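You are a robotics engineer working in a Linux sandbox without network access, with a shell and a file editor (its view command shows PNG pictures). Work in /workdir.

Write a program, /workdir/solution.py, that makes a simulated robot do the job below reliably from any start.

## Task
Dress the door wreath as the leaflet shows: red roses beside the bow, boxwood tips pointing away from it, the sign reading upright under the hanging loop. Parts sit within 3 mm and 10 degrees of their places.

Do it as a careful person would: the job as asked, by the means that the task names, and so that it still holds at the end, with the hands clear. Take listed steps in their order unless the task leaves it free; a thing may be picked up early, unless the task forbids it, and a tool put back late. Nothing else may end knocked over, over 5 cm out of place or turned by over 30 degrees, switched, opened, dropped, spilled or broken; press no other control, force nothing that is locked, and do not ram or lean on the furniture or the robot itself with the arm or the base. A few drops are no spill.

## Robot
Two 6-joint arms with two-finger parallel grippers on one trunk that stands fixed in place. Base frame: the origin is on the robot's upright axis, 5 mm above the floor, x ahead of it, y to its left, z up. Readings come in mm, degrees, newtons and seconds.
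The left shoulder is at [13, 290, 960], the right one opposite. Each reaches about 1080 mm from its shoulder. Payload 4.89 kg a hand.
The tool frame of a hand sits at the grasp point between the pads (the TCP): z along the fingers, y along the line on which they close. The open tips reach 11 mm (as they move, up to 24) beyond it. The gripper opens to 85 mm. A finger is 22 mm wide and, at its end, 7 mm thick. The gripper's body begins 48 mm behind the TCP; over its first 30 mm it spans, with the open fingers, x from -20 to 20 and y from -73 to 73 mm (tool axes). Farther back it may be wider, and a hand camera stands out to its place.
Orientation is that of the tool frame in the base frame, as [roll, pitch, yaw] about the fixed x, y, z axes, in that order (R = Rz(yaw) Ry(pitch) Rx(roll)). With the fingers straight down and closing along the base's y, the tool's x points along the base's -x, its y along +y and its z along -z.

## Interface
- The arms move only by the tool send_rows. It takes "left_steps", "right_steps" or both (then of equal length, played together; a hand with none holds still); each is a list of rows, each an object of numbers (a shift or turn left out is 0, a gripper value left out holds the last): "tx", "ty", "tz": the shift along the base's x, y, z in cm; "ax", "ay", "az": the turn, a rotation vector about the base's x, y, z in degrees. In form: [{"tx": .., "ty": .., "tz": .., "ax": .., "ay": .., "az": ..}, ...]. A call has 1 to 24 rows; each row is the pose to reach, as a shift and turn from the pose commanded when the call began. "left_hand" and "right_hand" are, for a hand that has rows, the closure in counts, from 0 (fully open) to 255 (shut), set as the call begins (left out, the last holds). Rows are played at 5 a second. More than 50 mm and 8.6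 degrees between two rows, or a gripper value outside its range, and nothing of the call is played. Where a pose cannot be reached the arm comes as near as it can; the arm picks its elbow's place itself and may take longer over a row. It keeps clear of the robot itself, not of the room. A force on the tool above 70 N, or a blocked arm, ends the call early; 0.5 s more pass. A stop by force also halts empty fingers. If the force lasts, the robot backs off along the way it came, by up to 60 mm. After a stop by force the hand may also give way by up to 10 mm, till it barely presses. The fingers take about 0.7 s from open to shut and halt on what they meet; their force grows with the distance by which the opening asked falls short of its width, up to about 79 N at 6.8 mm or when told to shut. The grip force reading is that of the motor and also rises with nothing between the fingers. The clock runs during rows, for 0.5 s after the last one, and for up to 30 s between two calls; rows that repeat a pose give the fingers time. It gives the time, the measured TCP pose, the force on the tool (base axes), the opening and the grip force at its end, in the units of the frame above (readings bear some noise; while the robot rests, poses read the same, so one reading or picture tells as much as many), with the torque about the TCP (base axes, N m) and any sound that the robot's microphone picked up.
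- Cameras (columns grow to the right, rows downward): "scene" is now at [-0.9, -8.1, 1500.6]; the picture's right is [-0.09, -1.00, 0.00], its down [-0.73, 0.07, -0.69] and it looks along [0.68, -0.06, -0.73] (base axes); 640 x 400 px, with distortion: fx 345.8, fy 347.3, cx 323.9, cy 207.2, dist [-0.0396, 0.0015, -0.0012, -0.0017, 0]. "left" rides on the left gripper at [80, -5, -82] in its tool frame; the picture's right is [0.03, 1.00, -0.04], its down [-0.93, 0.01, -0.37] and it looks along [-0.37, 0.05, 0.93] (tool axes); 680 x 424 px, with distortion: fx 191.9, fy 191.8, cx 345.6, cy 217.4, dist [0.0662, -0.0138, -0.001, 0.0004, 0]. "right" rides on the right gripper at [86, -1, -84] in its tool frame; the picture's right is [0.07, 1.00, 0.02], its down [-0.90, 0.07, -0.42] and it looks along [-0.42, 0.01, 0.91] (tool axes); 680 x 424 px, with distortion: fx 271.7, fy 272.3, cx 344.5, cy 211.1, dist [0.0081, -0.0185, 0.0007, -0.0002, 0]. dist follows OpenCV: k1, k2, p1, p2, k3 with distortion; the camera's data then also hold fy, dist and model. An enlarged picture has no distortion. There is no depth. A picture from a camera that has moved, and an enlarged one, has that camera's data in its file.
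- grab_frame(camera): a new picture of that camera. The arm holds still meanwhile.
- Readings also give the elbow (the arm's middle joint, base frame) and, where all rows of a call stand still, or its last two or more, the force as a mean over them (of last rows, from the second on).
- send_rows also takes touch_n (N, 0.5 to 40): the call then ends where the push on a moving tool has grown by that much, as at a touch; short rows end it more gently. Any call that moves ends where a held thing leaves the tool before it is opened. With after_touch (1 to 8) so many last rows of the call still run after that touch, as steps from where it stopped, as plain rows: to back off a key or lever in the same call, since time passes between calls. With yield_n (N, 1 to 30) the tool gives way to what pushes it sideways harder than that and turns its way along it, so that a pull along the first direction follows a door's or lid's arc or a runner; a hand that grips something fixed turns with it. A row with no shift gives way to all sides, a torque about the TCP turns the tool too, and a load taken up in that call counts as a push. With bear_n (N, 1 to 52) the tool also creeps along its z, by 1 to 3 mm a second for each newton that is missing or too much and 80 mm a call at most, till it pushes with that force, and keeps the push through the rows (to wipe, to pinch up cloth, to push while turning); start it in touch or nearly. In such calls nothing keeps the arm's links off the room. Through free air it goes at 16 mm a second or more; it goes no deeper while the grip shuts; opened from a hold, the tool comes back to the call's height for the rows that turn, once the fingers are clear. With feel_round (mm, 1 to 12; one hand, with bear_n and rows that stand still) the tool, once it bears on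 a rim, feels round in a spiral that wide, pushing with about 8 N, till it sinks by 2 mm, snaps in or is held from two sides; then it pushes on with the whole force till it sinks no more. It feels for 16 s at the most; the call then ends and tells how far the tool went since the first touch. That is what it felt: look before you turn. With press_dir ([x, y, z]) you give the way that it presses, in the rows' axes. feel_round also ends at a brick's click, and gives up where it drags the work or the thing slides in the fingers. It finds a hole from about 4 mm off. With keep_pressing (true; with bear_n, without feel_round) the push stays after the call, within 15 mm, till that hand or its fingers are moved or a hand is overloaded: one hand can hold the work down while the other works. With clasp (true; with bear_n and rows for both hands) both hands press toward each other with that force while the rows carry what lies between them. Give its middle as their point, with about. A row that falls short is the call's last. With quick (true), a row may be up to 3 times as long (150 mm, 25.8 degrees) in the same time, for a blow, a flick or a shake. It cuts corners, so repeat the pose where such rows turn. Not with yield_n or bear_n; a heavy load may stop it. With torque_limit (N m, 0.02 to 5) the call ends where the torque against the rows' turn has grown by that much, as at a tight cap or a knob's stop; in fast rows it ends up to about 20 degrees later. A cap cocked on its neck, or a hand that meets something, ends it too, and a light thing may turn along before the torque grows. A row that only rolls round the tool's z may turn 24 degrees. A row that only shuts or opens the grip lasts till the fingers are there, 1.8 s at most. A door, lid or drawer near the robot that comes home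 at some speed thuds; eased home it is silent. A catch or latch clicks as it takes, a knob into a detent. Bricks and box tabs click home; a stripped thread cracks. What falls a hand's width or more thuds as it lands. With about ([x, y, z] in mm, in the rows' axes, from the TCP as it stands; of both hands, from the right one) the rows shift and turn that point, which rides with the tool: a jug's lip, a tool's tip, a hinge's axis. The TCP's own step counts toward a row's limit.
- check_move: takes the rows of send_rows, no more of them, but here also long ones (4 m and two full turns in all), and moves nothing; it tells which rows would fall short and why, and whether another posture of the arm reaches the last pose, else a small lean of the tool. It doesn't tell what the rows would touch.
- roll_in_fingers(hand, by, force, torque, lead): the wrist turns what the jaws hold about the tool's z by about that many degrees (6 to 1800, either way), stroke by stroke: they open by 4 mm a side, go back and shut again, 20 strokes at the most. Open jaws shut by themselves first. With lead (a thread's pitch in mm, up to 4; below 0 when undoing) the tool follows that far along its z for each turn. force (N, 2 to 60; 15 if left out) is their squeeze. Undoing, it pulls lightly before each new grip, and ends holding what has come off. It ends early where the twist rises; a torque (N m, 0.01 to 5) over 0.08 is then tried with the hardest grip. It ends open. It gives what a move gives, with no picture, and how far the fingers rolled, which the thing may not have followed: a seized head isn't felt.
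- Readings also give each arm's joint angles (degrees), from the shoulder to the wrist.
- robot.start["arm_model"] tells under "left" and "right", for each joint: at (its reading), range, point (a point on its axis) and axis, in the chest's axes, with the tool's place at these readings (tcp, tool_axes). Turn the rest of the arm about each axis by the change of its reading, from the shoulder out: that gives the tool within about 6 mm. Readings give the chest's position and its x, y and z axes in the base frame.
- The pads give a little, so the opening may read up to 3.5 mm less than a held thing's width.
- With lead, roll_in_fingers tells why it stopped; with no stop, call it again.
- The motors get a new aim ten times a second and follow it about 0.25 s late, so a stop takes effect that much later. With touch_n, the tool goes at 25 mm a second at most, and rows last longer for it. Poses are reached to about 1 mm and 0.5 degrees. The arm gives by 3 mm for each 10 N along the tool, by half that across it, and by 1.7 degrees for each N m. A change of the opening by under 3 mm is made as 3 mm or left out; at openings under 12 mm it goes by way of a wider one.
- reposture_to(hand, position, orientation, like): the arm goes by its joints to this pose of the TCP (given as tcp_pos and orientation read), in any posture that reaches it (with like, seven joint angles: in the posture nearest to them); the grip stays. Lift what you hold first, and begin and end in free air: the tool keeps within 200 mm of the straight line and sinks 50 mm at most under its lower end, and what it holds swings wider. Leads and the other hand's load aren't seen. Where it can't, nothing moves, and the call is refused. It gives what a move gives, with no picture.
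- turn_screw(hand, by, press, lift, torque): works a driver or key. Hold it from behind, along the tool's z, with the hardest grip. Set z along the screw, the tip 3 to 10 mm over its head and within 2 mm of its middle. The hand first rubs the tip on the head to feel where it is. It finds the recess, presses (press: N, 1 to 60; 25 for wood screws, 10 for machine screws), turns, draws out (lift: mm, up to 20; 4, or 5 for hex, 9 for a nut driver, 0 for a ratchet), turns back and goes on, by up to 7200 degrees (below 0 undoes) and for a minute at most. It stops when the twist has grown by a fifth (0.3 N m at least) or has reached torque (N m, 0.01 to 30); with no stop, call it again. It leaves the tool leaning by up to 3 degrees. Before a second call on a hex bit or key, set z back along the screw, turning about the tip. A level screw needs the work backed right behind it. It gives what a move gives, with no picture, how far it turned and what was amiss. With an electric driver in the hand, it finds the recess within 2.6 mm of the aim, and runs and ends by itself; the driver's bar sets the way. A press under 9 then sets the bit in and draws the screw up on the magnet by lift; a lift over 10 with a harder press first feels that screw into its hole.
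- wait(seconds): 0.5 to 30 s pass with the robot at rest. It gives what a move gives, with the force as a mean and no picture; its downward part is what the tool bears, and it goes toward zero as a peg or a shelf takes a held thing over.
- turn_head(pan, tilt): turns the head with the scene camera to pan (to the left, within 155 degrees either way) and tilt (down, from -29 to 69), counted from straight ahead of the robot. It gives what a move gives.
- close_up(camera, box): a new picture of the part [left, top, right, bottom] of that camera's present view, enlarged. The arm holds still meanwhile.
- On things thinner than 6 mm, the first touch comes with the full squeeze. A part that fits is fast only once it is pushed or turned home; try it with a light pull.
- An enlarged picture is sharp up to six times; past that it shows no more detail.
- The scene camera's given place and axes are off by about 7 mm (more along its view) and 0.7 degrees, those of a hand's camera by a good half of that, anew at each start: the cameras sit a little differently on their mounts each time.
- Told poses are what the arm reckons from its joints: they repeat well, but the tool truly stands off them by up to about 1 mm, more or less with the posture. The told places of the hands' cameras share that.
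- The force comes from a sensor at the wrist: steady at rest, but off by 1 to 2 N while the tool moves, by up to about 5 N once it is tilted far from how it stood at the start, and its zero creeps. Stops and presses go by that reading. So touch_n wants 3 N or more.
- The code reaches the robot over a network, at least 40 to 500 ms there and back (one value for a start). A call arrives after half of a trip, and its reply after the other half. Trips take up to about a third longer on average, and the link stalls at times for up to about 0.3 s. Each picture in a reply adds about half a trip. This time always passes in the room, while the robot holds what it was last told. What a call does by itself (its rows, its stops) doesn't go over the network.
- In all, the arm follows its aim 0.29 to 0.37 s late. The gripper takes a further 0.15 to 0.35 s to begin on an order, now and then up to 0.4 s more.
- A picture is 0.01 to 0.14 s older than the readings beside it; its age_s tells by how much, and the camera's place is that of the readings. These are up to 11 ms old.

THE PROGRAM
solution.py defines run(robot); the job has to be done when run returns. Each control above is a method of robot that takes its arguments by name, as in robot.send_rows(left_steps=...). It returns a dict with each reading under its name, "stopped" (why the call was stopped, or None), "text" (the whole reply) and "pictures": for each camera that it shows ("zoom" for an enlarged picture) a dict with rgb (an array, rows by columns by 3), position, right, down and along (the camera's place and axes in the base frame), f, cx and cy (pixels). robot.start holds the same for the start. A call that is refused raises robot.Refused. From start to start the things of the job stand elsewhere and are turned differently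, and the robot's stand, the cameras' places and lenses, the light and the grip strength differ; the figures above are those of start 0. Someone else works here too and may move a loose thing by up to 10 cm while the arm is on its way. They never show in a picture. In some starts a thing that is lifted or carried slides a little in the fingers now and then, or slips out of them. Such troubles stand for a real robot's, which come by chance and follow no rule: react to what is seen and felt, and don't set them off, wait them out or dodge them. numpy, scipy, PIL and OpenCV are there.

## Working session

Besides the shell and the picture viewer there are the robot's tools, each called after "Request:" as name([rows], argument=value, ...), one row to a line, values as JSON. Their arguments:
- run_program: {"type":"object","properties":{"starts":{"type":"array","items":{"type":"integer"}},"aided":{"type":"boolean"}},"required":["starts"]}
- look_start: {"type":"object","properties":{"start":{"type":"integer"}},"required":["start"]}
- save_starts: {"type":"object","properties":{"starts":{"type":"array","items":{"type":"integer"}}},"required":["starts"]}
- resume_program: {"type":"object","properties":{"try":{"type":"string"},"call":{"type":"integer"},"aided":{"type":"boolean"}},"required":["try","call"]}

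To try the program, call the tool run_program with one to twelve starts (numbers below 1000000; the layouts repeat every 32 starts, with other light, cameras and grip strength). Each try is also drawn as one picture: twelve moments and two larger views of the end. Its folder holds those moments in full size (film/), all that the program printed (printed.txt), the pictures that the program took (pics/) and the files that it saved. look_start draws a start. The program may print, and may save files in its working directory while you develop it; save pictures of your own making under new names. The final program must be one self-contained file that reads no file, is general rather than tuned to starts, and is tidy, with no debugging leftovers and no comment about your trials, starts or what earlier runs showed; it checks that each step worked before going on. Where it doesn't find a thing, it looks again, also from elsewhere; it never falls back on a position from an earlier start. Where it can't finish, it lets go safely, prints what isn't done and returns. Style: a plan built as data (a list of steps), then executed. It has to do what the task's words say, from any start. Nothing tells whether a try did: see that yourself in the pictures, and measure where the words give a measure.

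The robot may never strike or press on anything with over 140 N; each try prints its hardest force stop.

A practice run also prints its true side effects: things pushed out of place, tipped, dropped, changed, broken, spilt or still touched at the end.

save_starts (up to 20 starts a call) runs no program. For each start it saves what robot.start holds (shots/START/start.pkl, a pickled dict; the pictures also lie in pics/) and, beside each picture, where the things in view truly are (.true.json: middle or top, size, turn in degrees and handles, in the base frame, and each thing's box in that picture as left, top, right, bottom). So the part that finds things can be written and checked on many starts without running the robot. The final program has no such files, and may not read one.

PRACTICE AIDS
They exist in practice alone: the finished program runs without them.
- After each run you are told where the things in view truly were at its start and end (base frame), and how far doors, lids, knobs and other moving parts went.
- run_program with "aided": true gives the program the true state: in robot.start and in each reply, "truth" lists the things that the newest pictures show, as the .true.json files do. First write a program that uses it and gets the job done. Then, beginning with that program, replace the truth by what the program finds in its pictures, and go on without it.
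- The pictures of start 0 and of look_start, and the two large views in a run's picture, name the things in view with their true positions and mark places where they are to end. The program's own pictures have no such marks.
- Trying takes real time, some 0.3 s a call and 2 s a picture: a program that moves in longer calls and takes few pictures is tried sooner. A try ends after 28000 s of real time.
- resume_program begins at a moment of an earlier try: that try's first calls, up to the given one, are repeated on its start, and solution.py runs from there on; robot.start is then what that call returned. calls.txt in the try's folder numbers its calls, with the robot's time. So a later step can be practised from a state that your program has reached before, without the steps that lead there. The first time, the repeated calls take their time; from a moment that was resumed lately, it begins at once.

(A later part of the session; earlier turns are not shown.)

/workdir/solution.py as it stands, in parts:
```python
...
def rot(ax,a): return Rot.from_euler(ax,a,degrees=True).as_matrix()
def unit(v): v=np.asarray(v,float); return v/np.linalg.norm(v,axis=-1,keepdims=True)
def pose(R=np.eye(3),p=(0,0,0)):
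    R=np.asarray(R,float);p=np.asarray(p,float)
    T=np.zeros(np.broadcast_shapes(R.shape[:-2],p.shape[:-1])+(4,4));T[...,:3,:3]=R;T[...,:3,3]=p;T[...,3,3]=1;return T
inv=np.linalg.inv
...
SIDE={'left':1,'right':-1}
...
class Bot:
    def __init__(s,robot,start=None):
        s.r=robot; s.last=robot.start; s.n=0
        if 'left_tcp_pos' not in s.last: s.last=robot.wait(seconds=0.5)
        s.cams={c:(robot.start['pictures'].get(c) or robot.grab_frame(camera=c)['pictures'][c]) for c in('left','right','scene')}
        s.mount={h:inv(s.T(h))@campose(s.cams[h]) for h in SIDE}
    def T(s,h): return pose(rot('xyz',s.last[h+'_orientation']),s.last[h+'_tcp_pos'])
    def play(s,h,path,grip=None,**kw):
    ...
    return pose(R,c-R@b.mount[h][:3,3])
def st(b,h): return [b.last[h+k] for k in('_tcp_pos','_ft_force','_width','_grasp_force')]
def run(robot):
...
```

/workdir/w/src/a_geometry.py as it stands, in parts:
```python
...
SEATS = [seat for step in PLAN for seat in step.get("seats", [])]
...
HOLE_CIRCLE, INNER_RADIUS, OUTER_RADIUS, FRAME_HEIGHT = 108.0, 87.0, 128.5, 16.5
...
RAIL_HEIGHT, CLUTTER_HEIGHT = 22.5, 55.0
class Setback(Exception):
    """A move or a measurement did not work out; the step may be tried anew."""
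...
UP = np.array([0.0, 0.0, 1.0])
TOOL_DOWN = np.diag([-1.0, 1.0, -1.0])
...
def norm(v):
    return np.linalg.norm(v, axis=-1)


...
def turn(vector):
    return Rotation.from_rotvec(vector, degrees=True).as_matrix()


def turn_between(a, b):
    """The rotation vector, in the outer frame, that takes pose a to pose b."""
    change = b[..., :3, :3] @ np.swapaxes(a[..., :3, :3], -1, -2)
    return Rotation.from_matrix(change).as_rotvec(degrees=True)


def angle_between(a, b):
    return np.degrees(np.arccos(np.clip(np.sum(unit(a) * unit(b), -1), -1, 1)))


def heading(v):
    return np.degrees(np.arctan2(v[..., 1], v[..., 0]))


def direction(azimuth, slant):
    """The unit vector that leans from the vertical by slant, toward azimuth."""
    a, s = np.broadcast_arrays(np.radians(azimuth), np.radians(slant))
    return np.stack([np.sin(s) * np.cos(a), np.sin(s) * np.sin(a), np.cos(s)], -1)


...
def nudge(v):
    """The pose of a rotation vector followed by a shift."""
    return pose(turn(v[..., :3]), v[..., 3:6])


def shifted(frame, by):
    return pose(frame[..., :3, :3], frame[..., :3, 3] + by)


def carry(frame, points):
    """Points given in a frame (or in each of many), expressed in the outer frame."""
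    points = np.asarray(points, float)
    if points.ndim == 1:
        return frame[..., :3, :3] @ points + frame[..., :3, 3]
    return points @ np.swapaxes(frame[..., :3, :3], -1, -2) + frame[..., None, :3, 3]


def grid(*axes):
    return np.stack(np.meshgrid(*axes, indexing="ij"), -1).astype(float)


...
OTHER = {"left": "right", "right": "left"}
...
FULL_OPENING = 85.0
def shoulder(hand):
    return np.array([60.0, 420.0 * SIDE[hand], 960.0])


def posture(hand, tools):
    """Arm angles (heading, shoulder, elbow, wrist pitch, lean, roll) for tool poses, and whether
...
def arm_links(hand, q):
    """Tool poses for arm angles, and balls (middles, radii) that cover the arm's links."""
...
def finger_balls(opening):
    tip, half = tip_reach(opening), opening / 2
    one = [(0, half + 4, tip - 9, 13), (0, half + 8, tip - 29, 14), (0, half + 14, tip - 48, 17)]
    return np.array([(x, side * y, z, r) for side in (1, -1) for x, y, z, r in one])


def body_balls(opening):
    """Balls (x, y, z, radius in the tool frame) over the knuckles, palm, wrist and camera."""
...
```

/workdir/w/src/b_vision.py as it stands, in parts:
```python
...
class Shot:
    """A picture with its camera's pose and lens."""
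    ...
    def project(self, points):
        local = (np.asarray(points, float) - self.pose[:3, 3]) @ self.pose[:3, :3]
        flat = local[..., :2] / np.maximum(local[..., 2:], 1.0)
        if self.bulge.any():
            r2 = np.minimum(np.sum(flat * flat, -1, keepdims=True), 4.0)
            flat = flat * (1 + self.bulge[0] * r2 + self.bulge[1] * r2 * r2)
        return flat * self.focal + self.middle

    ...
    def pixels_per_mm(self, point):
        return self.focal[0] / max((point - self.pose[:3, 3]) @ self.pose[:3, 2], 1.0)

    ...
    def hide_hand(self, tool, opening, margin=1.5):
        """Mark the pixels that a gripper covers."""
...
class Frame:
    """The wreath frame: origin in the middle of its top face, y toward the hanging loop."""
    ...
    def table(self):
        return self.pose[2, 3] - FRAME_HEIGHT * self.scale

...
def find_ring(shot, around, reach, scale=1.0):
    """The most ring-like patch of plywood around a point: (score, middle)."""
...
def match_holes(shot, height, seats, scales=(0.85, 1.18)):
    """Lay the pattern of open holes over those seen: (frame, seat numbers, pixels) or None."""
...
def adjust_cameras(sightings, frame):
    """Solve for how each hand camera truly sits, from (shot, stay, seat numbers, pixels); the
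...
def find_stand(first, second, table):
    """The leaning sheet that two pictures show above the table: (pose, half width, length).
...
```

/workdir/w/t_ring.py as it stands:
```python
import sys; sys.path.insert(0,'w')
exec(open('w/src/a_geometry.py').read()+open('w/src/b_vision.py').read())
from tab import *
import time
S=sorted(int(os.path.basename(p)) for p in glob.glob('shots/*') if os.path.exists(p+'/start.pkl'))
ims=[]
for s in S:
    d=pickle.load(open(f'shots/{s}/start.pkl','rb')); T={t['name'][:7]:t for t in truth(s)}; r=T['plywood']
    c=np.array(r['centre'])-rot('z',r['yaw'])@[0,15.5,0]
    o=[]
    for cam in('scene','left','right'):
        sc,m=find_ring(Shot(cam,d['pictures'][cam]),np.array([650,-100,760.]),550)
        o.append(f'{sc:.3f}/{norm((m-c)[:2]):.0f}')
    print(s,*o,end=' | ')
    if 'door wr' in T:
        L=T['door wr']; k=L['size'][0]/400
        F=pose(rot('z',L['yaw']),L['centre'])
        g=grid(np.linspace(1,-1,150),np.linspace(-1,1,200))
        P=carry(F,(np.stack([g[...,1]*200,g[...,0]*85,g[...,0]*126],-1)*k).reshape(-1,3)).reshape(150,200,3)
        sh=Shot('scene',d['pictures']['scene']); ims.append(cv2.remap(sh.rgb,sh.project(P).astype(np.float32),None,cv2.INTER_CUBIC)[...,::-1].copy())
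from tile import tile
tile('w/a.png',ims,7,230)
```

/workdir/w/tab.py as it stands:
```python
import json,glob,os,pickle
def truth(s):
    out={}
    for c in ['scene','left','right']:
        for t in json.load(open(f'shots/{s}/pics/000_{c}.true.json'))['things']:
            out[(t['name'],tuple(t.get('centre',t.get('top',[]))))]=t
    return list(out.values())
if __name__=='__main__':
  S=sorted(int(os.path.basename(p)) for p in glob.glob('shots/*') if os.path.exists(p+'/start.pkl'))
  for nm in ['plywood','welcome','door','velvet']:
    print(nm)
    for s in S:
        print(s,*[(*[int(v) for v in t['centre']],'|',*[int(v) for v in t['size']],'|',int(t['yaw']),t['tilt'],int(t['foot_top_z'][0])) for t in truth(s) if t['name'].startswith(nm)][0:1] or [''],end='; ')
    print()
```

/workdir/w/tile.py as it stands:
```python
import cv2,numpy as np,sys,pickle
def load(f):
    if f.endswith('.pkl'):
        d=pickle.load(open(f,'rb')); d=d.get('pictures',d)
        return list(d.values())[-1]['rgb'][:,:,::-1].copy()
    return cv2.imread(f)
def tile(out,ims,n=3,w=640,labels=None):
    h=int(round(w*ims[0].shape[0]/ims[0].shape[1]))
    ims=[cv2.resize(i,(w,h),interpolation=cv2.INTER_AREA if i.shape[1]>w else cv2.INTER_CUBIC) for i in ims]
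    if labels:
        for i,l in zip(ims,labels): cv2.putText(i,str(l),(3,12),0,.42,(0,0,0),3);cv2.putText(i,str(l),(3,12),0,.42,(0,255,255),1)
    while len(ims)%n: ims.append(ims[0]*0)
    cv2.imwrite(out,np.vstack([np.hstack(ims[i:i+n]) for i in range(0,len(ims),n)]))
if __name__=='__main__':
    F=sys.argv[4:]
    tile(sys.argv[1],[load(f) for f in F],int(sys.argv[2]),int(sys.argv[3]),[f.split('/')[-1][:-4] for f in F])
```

View /workdir/w/a.png

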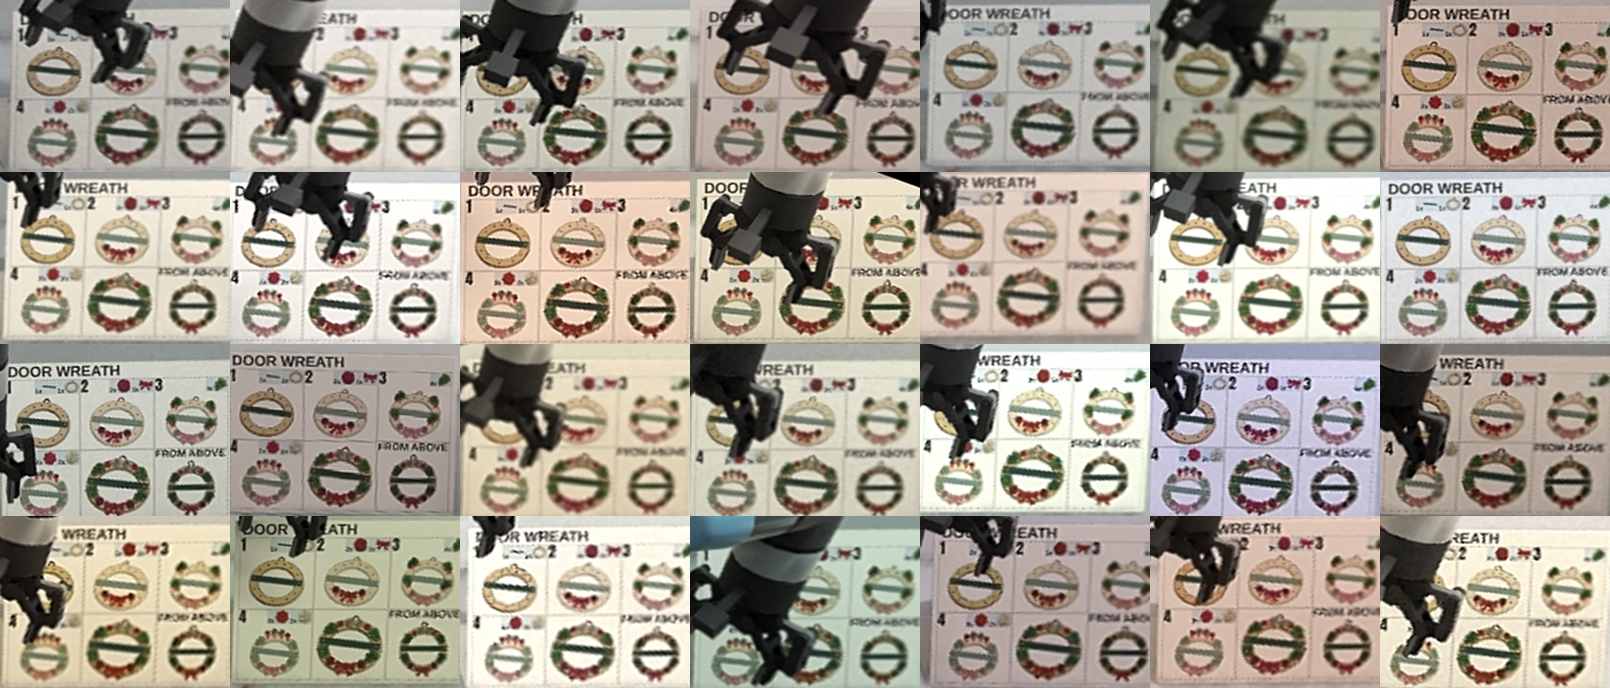

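```bash
cd /workdir
cat > w/src/d_motion.py <<'E'


# ------------------------------------------------------------------------------------ motion


def box_distance(points, low, high):
    return norm(np.maximum(np.maximum(np.subtract(low, points), points - np.asarray(high)), 0))


class Room:
    """What the arms have to keep clear of."""

    def __init__(self, middle, table):
        self.middle, self.table, self.stand = middle, table, None

    def stand_distance(self, points):
        if self.stand is None:
            return np.where(norm((points - self.middle)[..., :2]) < 150, np.inf,
                            points[..., 2] - self.table - 285)
        sheet, half, length = self.stand
        local = (points - sheet[:3, 3]) @ sheet[:3, :3]
        behind = (points - sheet[:3, 3]) @ np.cross(UP, sheet[:3, 0])
        wedge = np.maximum(box_distance(local, (-half, -300, -300), (half, length, 0)),
                           points[..., 2] - self.table - length * sheet[2, 1])
        return np.minimum(wedge - 10, 260 - behind)

    def clearance(self, points, floor):
        """Distance to the things on the table (as high as floor), to the leaflet, to whatever
        stands beyond the work, and to the robot's trunk."""
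        height = points[..., 2] - self.table
        beyond = np.maximum(640 - norm((points - self.middle)[..., :2]), height - 220)
        far_from_robot = np.where(points[..., 0] < 300, np.inf, beyond)
        trunk = np.minimum(box_distance(points, (-120, -620, 600), (220, 620, 810)),
                           box_distance(points, (-100, -100, 0), (90, 100, 1600)))
        return np.minimum.reduce([height - floor, self.stand_distance(points), far_from_robot, trunk])


class Arms:
    """Moves the arms along checked paths and takes pictures with the hand cameras."""

    def __init__(self, robot):
        self.robot, self.state, self.room = robot, robot.start, None
        self.lens = {camera: Shot(camera, data) for camera, data in robot.start["pictures"].items()}
        self.mount = {hand: inv(self.tool(hand)) @ self.lens[hand].pose for hand in SIDE}
        self.correction = {hand: np.eye(4) for hand in SIDE}
        self.load = {hand: np.zeros((0, 4)) for hand in SIDE}
        self.dice = np.random.default_rng(0)

    def tool(self, hand):
        return pose(rot("xyz", self.state[hand + "_orientation"]), self.state[hand + "_tcp_pos"])

    def opening(self, hand):
        return float(np.clip(self.state[hand + "_width"], 0, FULL_OPENING))

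    def force(self, hand):
        return np.array(self.state[hand + "_ft_force"], float)

    def angles(self, hand):
        return posture(hand, self.tool(hand))[0][0]

    def effort(self, hand, tools, start=None):
        """Roughly the seconds that it takes to reach each pose."""
        start = self.tool(hand) if start is None else start
        change = abs(posture(hand, tools)[0] - posture(hand, start)[0])
        return np.maximum(norm(change[:, 3:]) / 40, norm(tools[..., :3, 3] - start[..., :3, 3]) / 230)

    def balls(self, hand, tool):
        """Balls over a whole arm and what it holds."""
        _, middles, radii = arm_links(hand, posture(hand, tool)[0])
        opening = self.opening(hand)
        own = np.vstack([finger_balls(opening), body_balls(opening), self.load[hand]])
        return np.vstack([middles[0], carry(tool, own[:, :3])]), np.r_[radii, own[:, 3]]

    def clearance(self, hand, tools, opening=None, low=False, other=True, load=None):
        """The free space round the arm at each pose, minus infinity where it is out of reach.
        With low, the fingers and their load may go down among the things on the table. The other
        arm counts where it is (True), not at all (False) or at a given pose."""
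        tools = tools.reshape(-1, 4, 4)
        q, fine = posture(hand, tools)
        result = np.full(len(tools), -np.inf)
        if not fine.any():
            return result
        tools = tools[fine]
        opening = self.opening(hand) if opening is None else opening
        _, links, link_radii = arm_links(hand, q[fine])
        body = body_balls(opening)
        ends = np.vstack([finger_balls(opening), self.load[hand] if load is None else load])
        own = np.vstack([body, ends])
        middles = np.concatenate([links, carry(tools, own[:, :3])], 1)
        radii = np.r_[link_radii, own[:, 3]]
        floor = np.full(len(radii), CLUTTER_HEIGHT)
        if low:
            floor[-len(ends):] = -100
            floor[len(link_radii):len(link_radii) + 5] = 5
        free = (self.room.clearance(middles, floor) - radii).min(1)

        def gap(a, a_radii, b, b_radii):
            squares = (np.sum(a * a, -1)[..., None] + np.sum(b * b, -1)[..., None, :]
                       - 2 * a @ np.swapaxes(b, -1, -2))
            return (np.sqrt(np.maximum(squares, 0)) - a_radii[:, None] - b_radii).min((1, 2))

        free = np.minimum(free, gap(middles[:, len(link_radii):], own[:, 3],
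                                    links[:, :13], link_radii[:13]) - 10)
        if other is not False:
            there = self.tool(OTHER[hand]) if other is True else other
            free = np.minimum(free, gap(middles, radii, *self.balls(OTHER[hand], there)) - 20)
        result[fine] = free
        return result

    def play(self, hand, path, **options):
        """Send poses as rows; gives the reason if the robot stopped early."""
        start = self.tool(hand)
        for first in range(0, len(path), 24):
            piece = np.asarray(path[first:first + 24])
            steps = np.hstack([(piece[:, :3, 3] - start[:3, 3]) / 10, turn_between(start, piece)])
            rows = [dict(zip(("tx", "ty", "tz", "ax", "ay", "az"), map(float, s))) for s in steps]
            try:
                self.state = self.robot.send_rows(**{hand + "_steps": rows}, **options)
            except self.robot.Refused as refusal:
                raise Setback(f"a move was refused: {refusal}") from refusal
            if self.state["stopped"]:
                return self.state["stopped"]
            start = piece[-1]
        return None

    def line(self, hand, goal, step=30.0, rest=1, **options):
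        """Go straight to a pose, by so many mm a row."""
        return self.play(hand, straight(self.tool(hand), goal, step)[1:] + [goal] * rest, **options)

    def set_opening(self, hand, opening, rows=4):
        self.play(hand, [self.tool(hand)] * rows, **{hand + "_hand": closure(opening)})

    def route(self, hand, goal, other=True):
        """A free path of poses to the goal, or None."""
        start = self.tool(hand)
        need = min(0.0, self.clearance(hand, start, other=other)[0] - 1.0)
        need = max(need, -25.0)

        def detours():
            yield []
            for rise in (50, 120, 220):
                top = max(start[2, 3], goal[2, 3]) + rise
                vias = [shifted(end, UP * (top - end[2, 3])) for end in (start, goal)]
                yield from ([vias[0]], [vias[1]], vias)
            ends = posture(hand, np.array([start, goal]))[0]
            for _ in range(25):
                q = ends[0] + (ends[1] - ends[0]) * self.dice.uniform(0, 1, 6)
                q += self.dice.normal((0, -15, 8, 0, 0, 0), (10, 10, 15, 15, 15, 10))
                yield list(arm_links(hand, q[None])[0])

        for vias in detours():
            stops = [start, *vias, goal]
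            if not posture(hand, np.array(stops[1:]))[1].all():
                continue
            for direct in (True, False):
                path = np.concatenate([sweep(hand, a, b, direct) for a, b in zip(stops, stops[1:])])
                dense = np.concatenate([path, halfway(np.concatenate([[start], path]))[1:]])
                if self.clearance(hand, dense, other=other).min() >= need:
                    return list(path)
        return None

    def go(self, hand, goal, rest=2, opening=None, make_way=True):
        """Move through free air, sending the other arm aside if that is what it takes."""
        path = self.route(hand, goal)
        if path is None and make_way and not len(self.load[OTHER[hand]]):
            self.park(OTHER[hand])
            path = self.route(hand, goal)
        if path is None:
            raise Setback(f"no free path for the {hand} arm")
        options = {} if opening is None else {hand + "_hand": closure(opening)}
        stopped = self.play(hand, path + [goal] * rest, **options)
        if stopped:
            raise Setback(stopped)
        if norm(self.tool(hand)[:3, 3] - goal[:3, 3]) > 6:
            raise Setback(f"the {hand} arm fell short of its goal")

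    def park(self, hand):
        """Draw an arm up and back, to its own side of the work."""
        toward = heading(self.room.middle - shoulder(hand))
        places = grid(toward + SIDE[hand] * np.array([50, 40, 30]), [480, 420], [330, 400],
                      [self.angles(hand)[5] * 0.5, 0]).reshape(-1, 4)
        at = shoulder(hand) + places[:, 1:2] * direction(places[:, 0], 90)
        at[:, 2] = self.room.table + places[:, 2]
        tools = pose(rot("z", places[:, 0] + SIDE[hand] * 17 + places[:, 3]) @ TOOL_DOWN, at)
        free = self.clearance(hand, tools) > 0
        if not free.any():
            raise Setback(f"no place to rest the {hand} arm")
        self.go(hand, tools[np.argmax(free)], rest=0, make_way=False)

    def viewpoints(self, hand, target, distance, azimuth, slant, roll=None, avoid=(), floor=0.0):
        """Tool poses, best first, whose camera sees the target from about the given direction
        (and from well apart from the directions to avoid), with their costs."""
        count = 1500
        wish = direction(azimuth, slant)
        sight = unit(wish + self.dice.normal(size=(count, 3)) * self.dice.uniform(0, 0.6, (count, 1)))
        away = distance * self.dice.uniform(1, 1.25, count)
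        lean = turn(unit(np.cross(UP, sight)) * angle_between(UP, sight)[:, None])
        axes = (lean @ rot("z", self.dice.uniform(0, 360, count)) @ TOOL_DOWN
                @ rot("x", -self.dice.uniform(5, 14, count)))
        tools = pose(axes, target + sight * away[:, None]) @ inv(self.mount[hand])
        q, fine = posture(hand, tools)
        cost = angle_between(sight, wish) / 6 + 0.5 * self.effort(hand, tools) + (away / distance - 1) * 3
        if roll is not None:
            cost += abs(q[:, 5] - roll) / 15
        for used in avoid:
            cost += np.maximum(42 - angle_between(sight, used), 0) / 2.5
        order = np.flatnonzero(fine & (sight[:, 2] > 0.5))
        order = order[np.argsort(cost[order])][:400]
        order = order[self.clearance(hand, tools[order], other=False) > 5 + floor]
        return tools[order], cost[order]

    def look(self, hand, target, radius, distance, azimuth, slant, **wishes):
        """Move a hand camera to see a target, and take its picture."""
        tools, _ = self.viewpoints(hand, target, distance, azimuth, slant, **wishes)
        if not len(tools):
            raise Setback(f"the {hand} camera cannot get a view")
        tools = tools[:12]
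        free = self.clearance(hand, tools) > 5
        if not free[:4].any() and not len(self.load[OTHER[hand]]):
            self.park(OTHER[hand])
            free = self.clearance(hand, tools) > 5
        self.go(hand, tools[np.argmax(free)])
        return self.shoot(hand, target, radius)

    def shoot(self, hand, target, radius):
        """An enlarged picture, from where the hand is, of a ball round the target."""
        lens = self.lens[hand]
        lens.pose = self.tool(hand) @ self.mount[hand] @ self.correction[hand]
        middle, half = lens.project(target), max(radius * lens.pixels_per_mm(target), 20)
        low, high = np.maximum(middle - half, 0), np.minimum(middle + half, lens.size)
        if np.any(high - low < 10):
            raise Setback("the target is out of the camera's view")
        try:
            reply = self.robot.close_up(camera=hand, box=[int(v) for v in (*low, *high)])
        except self.robot.Refused as refusal:
            raise Setback(f"a picture was refused: {refusal}") from refusal
        shot = Shot(hand, reply["pictures"]["zoom"], self.correction[hand])
        shot.hide_hand(self.tool(hand), self.opening(hand))
        return shot


def closure(opening):
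    """The gripper's counts for an opening."""
    return int(round(np.interp(opening, (0, 72.6, 85), (255, 40, 0))))


def straight(start, goal, step):
    shift, twist = goal[:3, 3] - start[:3, 3], turn_between(start, goal)
    count = int(max(1, np.ceil(norm(shift) / step), np.ceil(norm(twist) / 8)))
    share = np.linspace(0, 1, count + 1)[:, None]
    return list(pose(turn(twist * share) @ start[:3, :3], start[:3, 3] + shift * share))


def halfway(path):
    a, b = path[:-1], path[1:]
    return pose(turn(turn_between(a, b) / 2) @ a[:, :3, :3], (a[:, :3, 3] + b[:, :3, 3]) / 2)


def sweep(hand, start, goal, direct):
    """Rows from one pose to another that turn the joints evenly; with direct, the TCP keeps to
    the straight line."""
    ends = posture(hand, np.array([start, goal]))[0]
    count = 1
    while True:
        share = np.linspace(0, 1, count + 1)[:, None]
        path = arm_links(hand, ends[0] + (ends[1] - ends[0]) * share)[0]
        if direct:
            path[:, :3, 3] = start[:3, 3] + (goal[:3, 3] - start[:3, 3]) * share
        longest = max(norm(np.diff(path[:, :3, 3], axis=0)).max() / 46,
                      norm(turn_between(path[:-1], path[1:])).max() / 8.2)
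        if longest <= 1:
            return path[1:]
        count = max(count + 1, int(count * longest))
E
cat > w/src/f_job.py <<'E'


# ------------------------------------------------------------------------------------ the job


class Job:
    """The steps of the plan."""

    def __init__(self, robot):
        self.robot, self.arms = robot, Arms(robot)
        self.frame = None

    def nearer_hand(self, point):
        return min(SIDE, key=lambda hand: abs(norm((point - shoulder(hand))[:2]) - 560))

    def toward_robot(self, hand, point):
        return heading(shoulder(hand) - point)

    def find_frame(self, step):
        """Find the ring from afar, then its holes from above."""
        arms = self.arms
        ahead = np.mean([arms.tool(hand)[:3, 3] for hand in SIDE], axis=0)
        sightings = [find_ring(shot, np.array([*ahead[:2], 760.0]), 550) for shot in arms.lens.values()]
        score, middle = max(sightings, key=lambda sighting: sighting[0])
        if score < 0.03:
            raise Setback("no ring in view")
        arms.room = Room(middle, middle[2] - FRAME_HEIGHT)
        hand = self.nearer_hand(middle)
        for slant in (10, 25, 0):
            shot = arms.look(hand, middle, 190, 390, self.toward_robot(hand, middle), slant)
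            match = match_holes(shot, middle[2], SEATS)
            if match:
                self.frame = match[0]
                return
        raise Setback("the frame's holes do not show")

    def find_leaflet(self, step):
        arms, hand = self.arms, self.nearer_hand(self.frame.middle)
        for swing in (0, 30, -30):
            back = heading(self.frame.pose[:3, 1]) + swing
            target = self.frame.middle + 290 * direction(back, 90) + 110 * UP
            first = arms.look(hand, target, 300, 430, back + 168, 42)
            second = arms.look(hand, target, 300, 430, heading(first.pose[:3, 3] - target) + 24, 42)
            arms.room.stand = find_stand(first, second, self.frame.table)
            if arms.room.stand:
                return
        raise Setback("the leaflet does not show")

    def calibrate(self, step):
        arms, sightings = self.arms, []
        views = [(0, 5, 330, 0, (0, 0)), (60, 28, 190, 100, (45, 0)), (0, 8, 150, 20, (0, -55)),
                 (-60, 28, 190, -100, (-45, 0)), (0, 38, 230, 0, (0, 40))]
        for hand in sorted(SIDE, key=lambda hand: hand != self.nearer_hand(self.frame.middle)):
            for azimuth, slant, distance, roll, aim in views:
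                home = self.toward_robot(hand, self.frame.middle)
                target = self.frame.middle + rot("z", home + 90) @ [*aim, 0]
                shot = arms.look(hand, target, 170, distance, home + azimuth, slant, roll=roll)
                match = match_holes(shot, self.frame.middle[2], SEATS, scales=(0.75, 1.3))
                if match:
                    sightings.append((shot, 0, *match[1:]))
        arms.correction, self.frame, miss = adjust_cameras(sightings, self.frame)
        arms.room.table = self.frame.table
        print('calib', [len(s[2]) for s in sightings], miss, self.frame.middle, self.frame.scale, self.frame.table, heading(self.frame.pose[:3,0]))
E
cat > w/devbase.py <<'E'


# ---- development only
import pickle, time, traceback
np.set_printoptions(precision=1, suppress=True, linewidth=170)
DEV = dict(n=0, tag='', truth=None, pics=0)
_shoot = Arms.shoot
def dev_shoot(self, hand, target, radius):
    shot = _shoot(self, hand, target, radius)
    d = dict(camera=hand, png=cv2.imencode('.png', shot.rgb)[1], told=shot.told, pose=shot.pose, focal=shot.focal, middle=shot.middle,
             tools={h: self.tool(h) for h in SIDE}, opening={h: self.opening(h) for h in SIDE}, target=target, truth=DEV['truth'],
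             frame=None if DEV['job'].frame is None else (DEV['job'].frame.pose, DEV['job'].frame.scale), tag=DEV['tag'], clock=self.state['clock'],
             white=getattr(shot, 'white', None))
    shot.number = DEV['n']
    pickle.dump(d, open(f"s{DEV['n']:03d}.pkl", 'wb')); DEV['n'] += 1
    return shot
Arms.shoot = dev_shoot
_init = Job.__init__
def dev_init(self, robot):
    DEV['job'] = self; _init(self, robot)
Job.__init__ = dev_init
class Spy:
    def __init__(s, robot): s._r = robot; s.start = robot.start; s.Refused = robot.Refused; s.calls = 0
    def __getattr__(s, name):
        def call(**kw):
            s.calls += 1
            r = getattr(s._r, name)(**kw); DEV['truth'] = r.get('truth'); return r
        return call
E
cat > w/dev_collect.py <<'E'
def run(robot):
    t0=time.time()
    T=robot.start['truth']
    job = Job(Spy(robot)); arms=job.arms
    for s in ('find_frame','find_leaflet','calibrate'):
        DEV['tag']=s; getattr(job,s)({}); print(s, arms.state['clock'], time.time()-t0)
    sh,half,ln=arms.room.stand; print('stand',sh[:3,3],heading(sh[:3,0]),angle_between(sh[:3,1],UP),half,ln)
    parts=[t for t in T if t['name'][:3] in('box','red','cre','ber','vel','wel')]
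    seen=set(); todo=[]
    for t in sorted(parts,key=lambda t:-t['tilt']):
        if t['name'] not in seen or t['tilt']>60: todo.append(t)
        seen.add(t['name'])
    across=sh[:3,0]
    for hand in SIDE:
        try:
            DEV['tag']='survey'
            c=job.frame.middle-SIDE[hand]*across*300
            a=arms.look(hand,c,230,340,job.toward_robot(hand,c),5)
            arms.look(hand,c,230,340,job.toward_robot(hand,c)+60,30,avoid=[a.pose[:3,3]-c])
        except Setback as e: print('survey',e)
        for t in todo:
            P=np.array(t['centre'])+[0,0,5]
            if ((P-job.frame.middle)@across<0)!=(hand=='left'): continue
            DEV['tag']=t['name']; used=[]; home=job.toward_robot(hand,P)
            sign=t['name'][:3]=='wel'
            for az,sl in ([(90,25),(-90,25)] if sign else [(110,42),(0,42),(-110,42),(0,0)]):
                try:
                    s=arms.look(hand,P,150 if sign else 70,240 if sign else 190,home+az,sl,avoid=used); used.append(unit(s.pose[:3,3]-P))
                except Setback as e: print(e)
            print(t['name'],t['tilt'],[(int((heading(u)-home+180)%360-180),int(angle_between(u,UP))) for u in used],arms.state['clock'])
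    if abs(T[0]['centre'][0]-774)<1:
        for h in SIDE:
            o=[]
            for c in (20,60,100,130,160,190,215,230,160,100,0):
                arms.play(h,[arms.tool(h)]*4,**{h+'_hand':c}); o.append((c,arms.state[h+'_width']))
            print(o)
    print('real',time.time()-t0,time.process_time())
E
cat > w/build.sh <<'E'
#!/bin/bash
cd /workdir
if [ -n "$1" ]; then cat w/src/*.py w/devbase.py "$@" > solution.py; else cat w/src/*.py > solution.py; fi
python3 -m py_compile solution.py && wc -l solution.py
E
chmod +x w/build.sh; w/build.sh w/dev_collect.py
```

```text
890 solution.py
```

Request:
run_program(starts=[32,27,18], aided=true)

```text
start 32: the program crashed; ended at 0 s after 0 calls; force stops 0; side effects: none; picture: runs/008_start32/film.png
truly, at the start (base frame, mm): plywood wreath frame middle [774.0, -117.0, 750.0], turned -48.0 degrees; boxwood pick middle [809.0, -364.0, 758.0], turned -127.0 degrees; boxwood pick middle [591.0, -3.0, 763.0], turned 42.0 degrees; boxwood pick middle [916.0, -300.0, 763.0], turned 134.0 degrees; boxwood pick middle [653.0, 53.0, 763.0], turned 42.0 degrees; red felt rose middle [1098.0, -341.0, 752.0], turned -72.0 degrees; red felt rose middle [714.0, 185.0, 763.0], turned 42.0 degrees; cream felt rose middle [1003.0, -194.0, 761.0], turned 71.0 degrees; cream felt rose middle [704.0, 98.0, 761.0], turned -81.0 degrees; berry pick middle [840.0, -440.0, 753.0], turned 132.0 degrees; berry pick middle [1015.0, -377.0, 763.0], turned 63.0 degrees; velvet bow pick middle [940.0, -399.0, 763.0], turned 44.0 degrees; welcome sign middle [591.0, 138.0, 757.0], turned 36.0 degrees; left pick board middle [631.0, 98.0, 746.0], turned -48.0 degrees
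truly, at the end (base frame, mm): plywood wreath frame middle [774.0, -117.0, 750.0], turned -48.0 degrees; boxwood pick middle [809.0, -364.0, 758.0], turned -127.0 degrees; boxwood pick middle [591.0, -3.0, 763.0], turned 42.0 degrees; boxwood pick middle [916.0, -300.0, 763.0], turned 134.0 degrees; boxwood pick middle [653.0, 53.0, 763.0], turned 42.0 degrees; red felt rose middle [1098.0, -341.0, 752.0], turned -72.0 degrees; red felt rose middle [714.0, 185.0, 763.0], turned 42.0 degrees; cream felt rose middle [1003.0, -194.0, 761.0], turned 71.0 degrees; cream felt rose middle [704.0, 98.0, 761.0], turned -81.0 degrees; berry pick middle [840.0, -440.0, 753.0], turned 132.0 degrees; berry pick middle [1015.0, -377.0, 763.0], turned 63.0 degrees; velvet bow pick middle [940.0, -399.0, 763.0], turned 44.0 degrees; welcome sign middle [591.0, 138.0, 757.0], turned 36.0 degrees; left pick board middle [631.0, 98.0, 746.0], turned -48.0 degrees
Traceback (most recent call last):
  File "solution.py", line 859, in run
    DEV['tag']=s; getattr(job,s)({}); print(s, arms.state['clock'], time.time()-t0)
                  ~~~~~~~~~~~~~~^^^^
  File "solution.py", line 792, in find_frame
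    shot = arms.look(hand, middle, 190, 390, self.toward_robot(hand, middle), slant)
  File "solution.py", line 705, in look
    raise Setback(f"the {hand} camera cannot get a view")
<run_path>.Setback: the right camera cannot get a view

start 27: the program crashed; ended at 0 s after 0 calls; force stops 0; side effects: none; picture: runs/008_start27/film.png
truly, at the start (base frame, mm): plywood wreath frame middle [712.0, -76.0, 761.0], turned -33.0 degrees; boxwood pick middle [762.0, -339.0, 775.0], turned 54.0 degrees; boxwood pick middle [400.0, -48.0, 766.0], turned 0.0 degrees; boxwood pick middle [811.0, -271.0, 775.0], turned 54.0 degrees; boxwood pick middle [534.0, 38.0, 775.0], turned 44.0 degrees; red felt rose middle [915.0, -285.0, 772.0], turned -66.0 degrees; red felt rose middle [673.0, 198.0, 763.0], turned 41.0 degrees; cream felt rose middle [887.0, -166.0, 772.0], turned 123.0 degrees; cream felt rose middle [563.0, 134.0, 771.0], turned -135.0 degrees; berry pick middle [826.0, -175.0, 769.0], turned -132.0 degrees; berry pick middle [1040.0, -296.0, 765.0], turned 16.0 degrees; velvet bow pick middle [889.0, -417.0, 782.0], turned -150.0 degrees; welcome sign middle [481.0, 123.0, 769.0], turned -147.0 degrees; left pick board middle [510.0, 84.0, 757.0], turned -46.0 degrees; door wreath leaflet middle [902.0, 113.0, 871.0], turned -45.0 degrees
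truly, at the end (base frame, mm): plywood wreath frame middle [712.0, -76.0, 761.0], turned -33.0 degrees; boxwood pick middle [762.0, -339.0, 775.0], turned 54.0 degrees; boxwood pick middle [400.0, -48.0, 766.0], turned 0.0 degrees; boxwood pick middle [811.0, -271.0, 775.0], turned 54.0 degrees; boxwood pick middle [534.0, 38.0, 775.0], turned 44.0 degrees; red felt rose middle [915.0, -285.0, 772.0], turned -66.0 degrees; red felt rose middle [673.0, 198.0, 763.0], turned 41.0 degrees; cream felt rose middle [887.0, -166.0, 772.0], turned 123.0 degrees; cream felt rose middle [563.0, 134.0, 771.0], turned -135.0 degrees; berry pick middle [826.0, -175.0, 769.0], turned -132.0 degrees; berry pick middle [1040.0, -296.0, 765.0], turned 16.0 degrees; velvet bow pick middle [889.0, -417.0, 782.0], turned -150.0 degrees; welcome sign middle [481.0, 123.0, 769.0], turned -147.0 degrees; left pick board middle [510.0, 84.0, 757.0], turned -46.0 degrees; door wreath leaflet middle [902.0, 113.0, 871.0], turned -45.0 degrees
Traceback (most recent call last):
  File "solution.py", line 859, in run
    DEV['tag']=s; getattr(job,s)({}); print(s, arms.state['clock'], time.time()-t0)
                  ~~~~~~~~~~~~~~^^^^
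  File "solution.py", line 792, in find_frame
    shot = arms.look(hand, middle, 190, 390, self.toward_robot(hand, middle), slant)
  File "solution.py", line 705, in look
    raise Setback(f"the {hand} camera cannot get a view")
<run_path>.Setback: the right camera cannot get a view

start 18: the program crashed; ended at 0 s after 0 calls; force stops 0; side effects: none; picture: runs/008_start18/film.png
truly, at the start (base frame, mm): plywood wreath frame middle [477.0, -451.0, 748.0], turned -84.0 degrees; boxwood pick middle [335.0, -739.0, 759.0], turned -76.0 degrees; boxwood pick middle [309.0, -222.0, 759.0], turned 173.0 degrees; boxwood pick middle [453.0, -669.0, 763.0], turned 14.0 degrees; boxwood pick middle [412.0, -252.0, 763.0], turned 4.0 degrees; red felt rose middle [527.0, -752.0, 760.0], turned -42.0 degrees; red felt rose middle [549.0, -242.0, 760.0], turned -117.0 degrees; cream felt rose middle [586.0, -637.0, 760.0], turned 42.0 degrees; cream felt rose middle [474.0, -203.0, 759.0], turned 25.0 degrees; berry pick middle [524.0, -652.0, 761.0], turned -76.0 degrees; berry pick middle [552.0, -864.0, 752.0], turned 68.0 degrees; velvet bow pick middle [400.0, -843.0, 751.0], turned 2.0 degrees; welcome sign middle [422.0, -156.0, 756.0], turned -9.0 degrees; left pick board middle [423.0, -198.0, 744.0], turned -86.0 degrees; door wreath leaflet middle [731.0, -374.0, 856.0], turned -86.0 degrees; right pick board middle [480.0, -717.0, 744.0], turned -76.0 degrees
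truly, at the end (base frame, mm): plywood wreath frame middle [477.0, -451.0, 748.0], turned -84.0 degrees; boxwood pick middle [335.0, -739.0, 759.0], turned -76.0 degrees; boxwood pick middle [309.0, -222.0, 759.0], turned 173.0 degrees; boxwood pick middle [453.0, -669.0, 763.0], turned 14.0 degrees; boxwood pick middle [412.0, -252.0, 763.0], turned 4.0 degrees; red felt rose middle [527.0, -752.0, 760.0], turned -42.0 degrees; red felt rose middle [549.0, -242.0, 760.0], turned -117.0 degrees; cream felt rose middle [586.0, -637.0, 760.0], turned 42.0 degrees; cream felt rose middle [474.0, -203.0, 759.0], turned 25.0 degrees; berry pick middle [524.0, -652.0, 761.0], turned -76.0 degrees; berry pick middle [552.0, -864.0, 752.0], turned 68.0 degrees; velvet bow pick middle [400.0, -843.0, 751.0], turned 2.0 degrees; welcome sign middle [422.0, -156.0, 756.0], turned -9.0 degrees; left pick board middle [423.0, -198.0, 744.0], turned -86.0 degrees; door wreath leaflet middle [731.0, -374.0, 856.0], turned -86.0 degrees; right pick board middle [480.0, -717.0, 744.0], turned -76.0 degrees
Traceback (most recent call last):
  File "solution.py", line 859, in run
    DEV['tag']=s; getattr(job,s)({}); print(s, arms.state['clock'], time.time()-t0)
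                  ~~~~~~~~~~~~~~^^^^
  File "solution.py", line 792, in find_frame
    shot = arms.look(hand, middle, 190, 390, self.toward_robot(hand, middle), slant)
  File "solution.py", line 705, in look
    raise Setback(f"the {hand} camera cannot get a view")
<run_path>.Setback: the right camera cannot get a view
```

```bash
cd /workdir; python3 - <<'E'
p='w/src/d_motion.py'; s=open(p).read()
s=s.replace("""        far_from_robot = np.where(points[..., 0] < 300, np.inf, beyond)
""","""        room = np.where(points[..., 0] < 300, np.inf, np.minimum(beyond, self.stand_distance(points)))
""").replace("[height - floor, self.stand_distance(points), far_from_robot, trunk]","[height - floor, room, trunk]")
open(p,'w').write(s)
E
cat > w/mock0.py <<'E'
import sys,glob,pickle,time; sys.path.insert(0,'w')
for f in sorted(glob.glob('w/src/*.py')): exec(compile(open(f).read(),f,'exec'))
from tab import truth
np.set_printoptions(precision=1,suppress=True,linewidth=170)
class Mock:
    class Refused(Exception): pass
    def __init__(s,n):
        s.start=pickle.load(open(f'shots/{n}/start.pkl','rb')); s.st=dict(s.start)
    def send_rows(s,**k):
        st=dict(s.st)
        for h in SIDE:
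            if h+'_steps' in k:
                R=np.array([[r[a] for a in('tx','ty','tz','ax','ay','az')] for r in k[h+'_steps']]); P=nudge(np.r_[[np.zeros(6)],np.c_[R[:,3:],R[:,:3]*10]])
                assert norm(np.diff(P[:,:3,3],axis=0)).max()<=50 and norm(turn_between(P[:-1],P[1:])).max()<=8.6
                st[h+'_tcp_pos']=st[h+'_tcp_pos']+P[-1,:3,3]; st[h+'_orientation']=Rotation.from_matrix(P[-1,:3,:3]@rot('xyz',st[h+'_orientation'])).as_euler('xyz',degrees=True)
                st['clock']+=len(R)*.2+.8
        s.st=st; return st
if __name__=='__main__':
  for n in map(int,sys.argv[1:]):
    job=Job(Mock(n)); a=job.arms; T={t['name'][:3]:t for t in truth(n)}; r=T['ply']
    c=np.array(r['centre'])-rot('z',r['yaw'])@[0,15.5,0]; job.frame=Frame(pose(rot('z',r['yaw']),c),1); a.room=Room(c,c[2]-16)
    a.shoot=lambda h,t,r:unit((a.tool(h)@a.mount[h])[:3,3]-t)
    t0=time.time();h=job.nearer_hand(c)
    a.look(h,c,190,390,job.toward_robot(h,c),10)
    back=r['yaw']+90; target=c+290*direction(back,90)+110*UP
    u=a.look(h,target,300,430,back+168,42); v=a.look(h,target,300,430,heading(u)+24,42); print(n,h,heading(u)-back,angle_between(u,UP),angle_between(u,v))
    L=T.get('doo',dict(centre=[1033,76,867],yaw=-49))
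    a.room.stand=(pose(rot('z',L['yaw'])@rot('x',57),np.array(L['centre'])+rot('z',L['yaw'])@[0,-92,-127]),215,310)
    for t in truth(n):
        if t['name'][:3] in('box','red','cre','ber','vel'):
            P=np.array(t['centre']); h=min(SIDE,key=lambda h:norm(P-shoulder(h))); used=[]; home=job.toward_robot(h,P)
            for az,sl in [(110,42),(0,42),(-110,42),(0,0)]:
                try: used.append(a.look(h,P,70,190,home+az,sl,avoid=used))
                except Setback as e: print(e)
            print(t['name'][:3],h[0],[(int((heading(u)-home+180)%360-180),int(angle_between(u,UP))) for u in used],round(a.state['clock']),round(time.time()-t0,1))
E
python3 w/mock0.py 32 18
```

```text
32 right -192.62576267720124 42.652569165428076 16.21869884270843
box r [(110, 42), (1, 42), (-108, 41), (26, 0)] 20 0.1
box r [(109, 41), (0, 41), (-109, 41), (-82, 0)] 35 0.2
box r [(110, 42), (0, 41), (-109, 41), (-167, 0)] 50 0.2
box l [(109, 41), (-1, 40), (-109, 42), (8, 0)] 63 0.3
red r [(80, 23), (-1, 42), (-75, 44), (-65, 7)] 75 0.3
red l [(109, 40), (1, 42), (-109, 41), (29, 0)] 88 0.3
cre r [(100, 29), (0, 41), (-99, 44), (-91, 2)] 98 0.4
cre l [(109, 41), (0, 42), (-109, 41), (36, 0)] 111 0.5
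ber r [(111, 41), (0, 41), (-111, 42), (166, 0)] 124 0.5
ber r [(99, 39), (0, 41), (-100, 39), (3, 0)] 136 0.6
vel r [(110, 43), (0, 41), (-109, 41), (146, 0)] 149 0.6
18 right 168.90330975535628 42.22055951912522 16.061583221653486
box r [(109, 42), (2, 41), (-109, 41), (168, 0)] 18 0.1
box r [(109, 41), (11, 25), (-109, 41), (-171, 16)] 33 0.2
box r [(110, 42), (0, 42), (-110, 42), (-41, 0)] 51 0.3
box r [(111, 42), (0, 35), (-110, 41), (166, 6)] 68 0.4
red r [(113, 41), (0, 41), (-109, 41), (-21, 0)] 82 0.4
red r [(109, 42), (0, 41), (-110, 41), (108, 0)] 97 0.5
cre r [(110, 42), (0, 41), (-109, 41), (111, 0)] 110 0.5
cre r [(109, 41), (0, 41), (-109, 41), (-30, 0)] 126 0.6
ber r [(109, 41), (1, 41), (-111, 41), (110, 0)] 141 0.6
ber r [(109, 41), (0, 41), (-109, 41), (84, 0)] 156 0.7
vel r [(111, 41), (0, 41), (-109, 42), (-99, 0)] 169 0.8
```

```bash
cd /workdir; w/build.sh w/dev_collect.py
```

```text
890 solution.py
```

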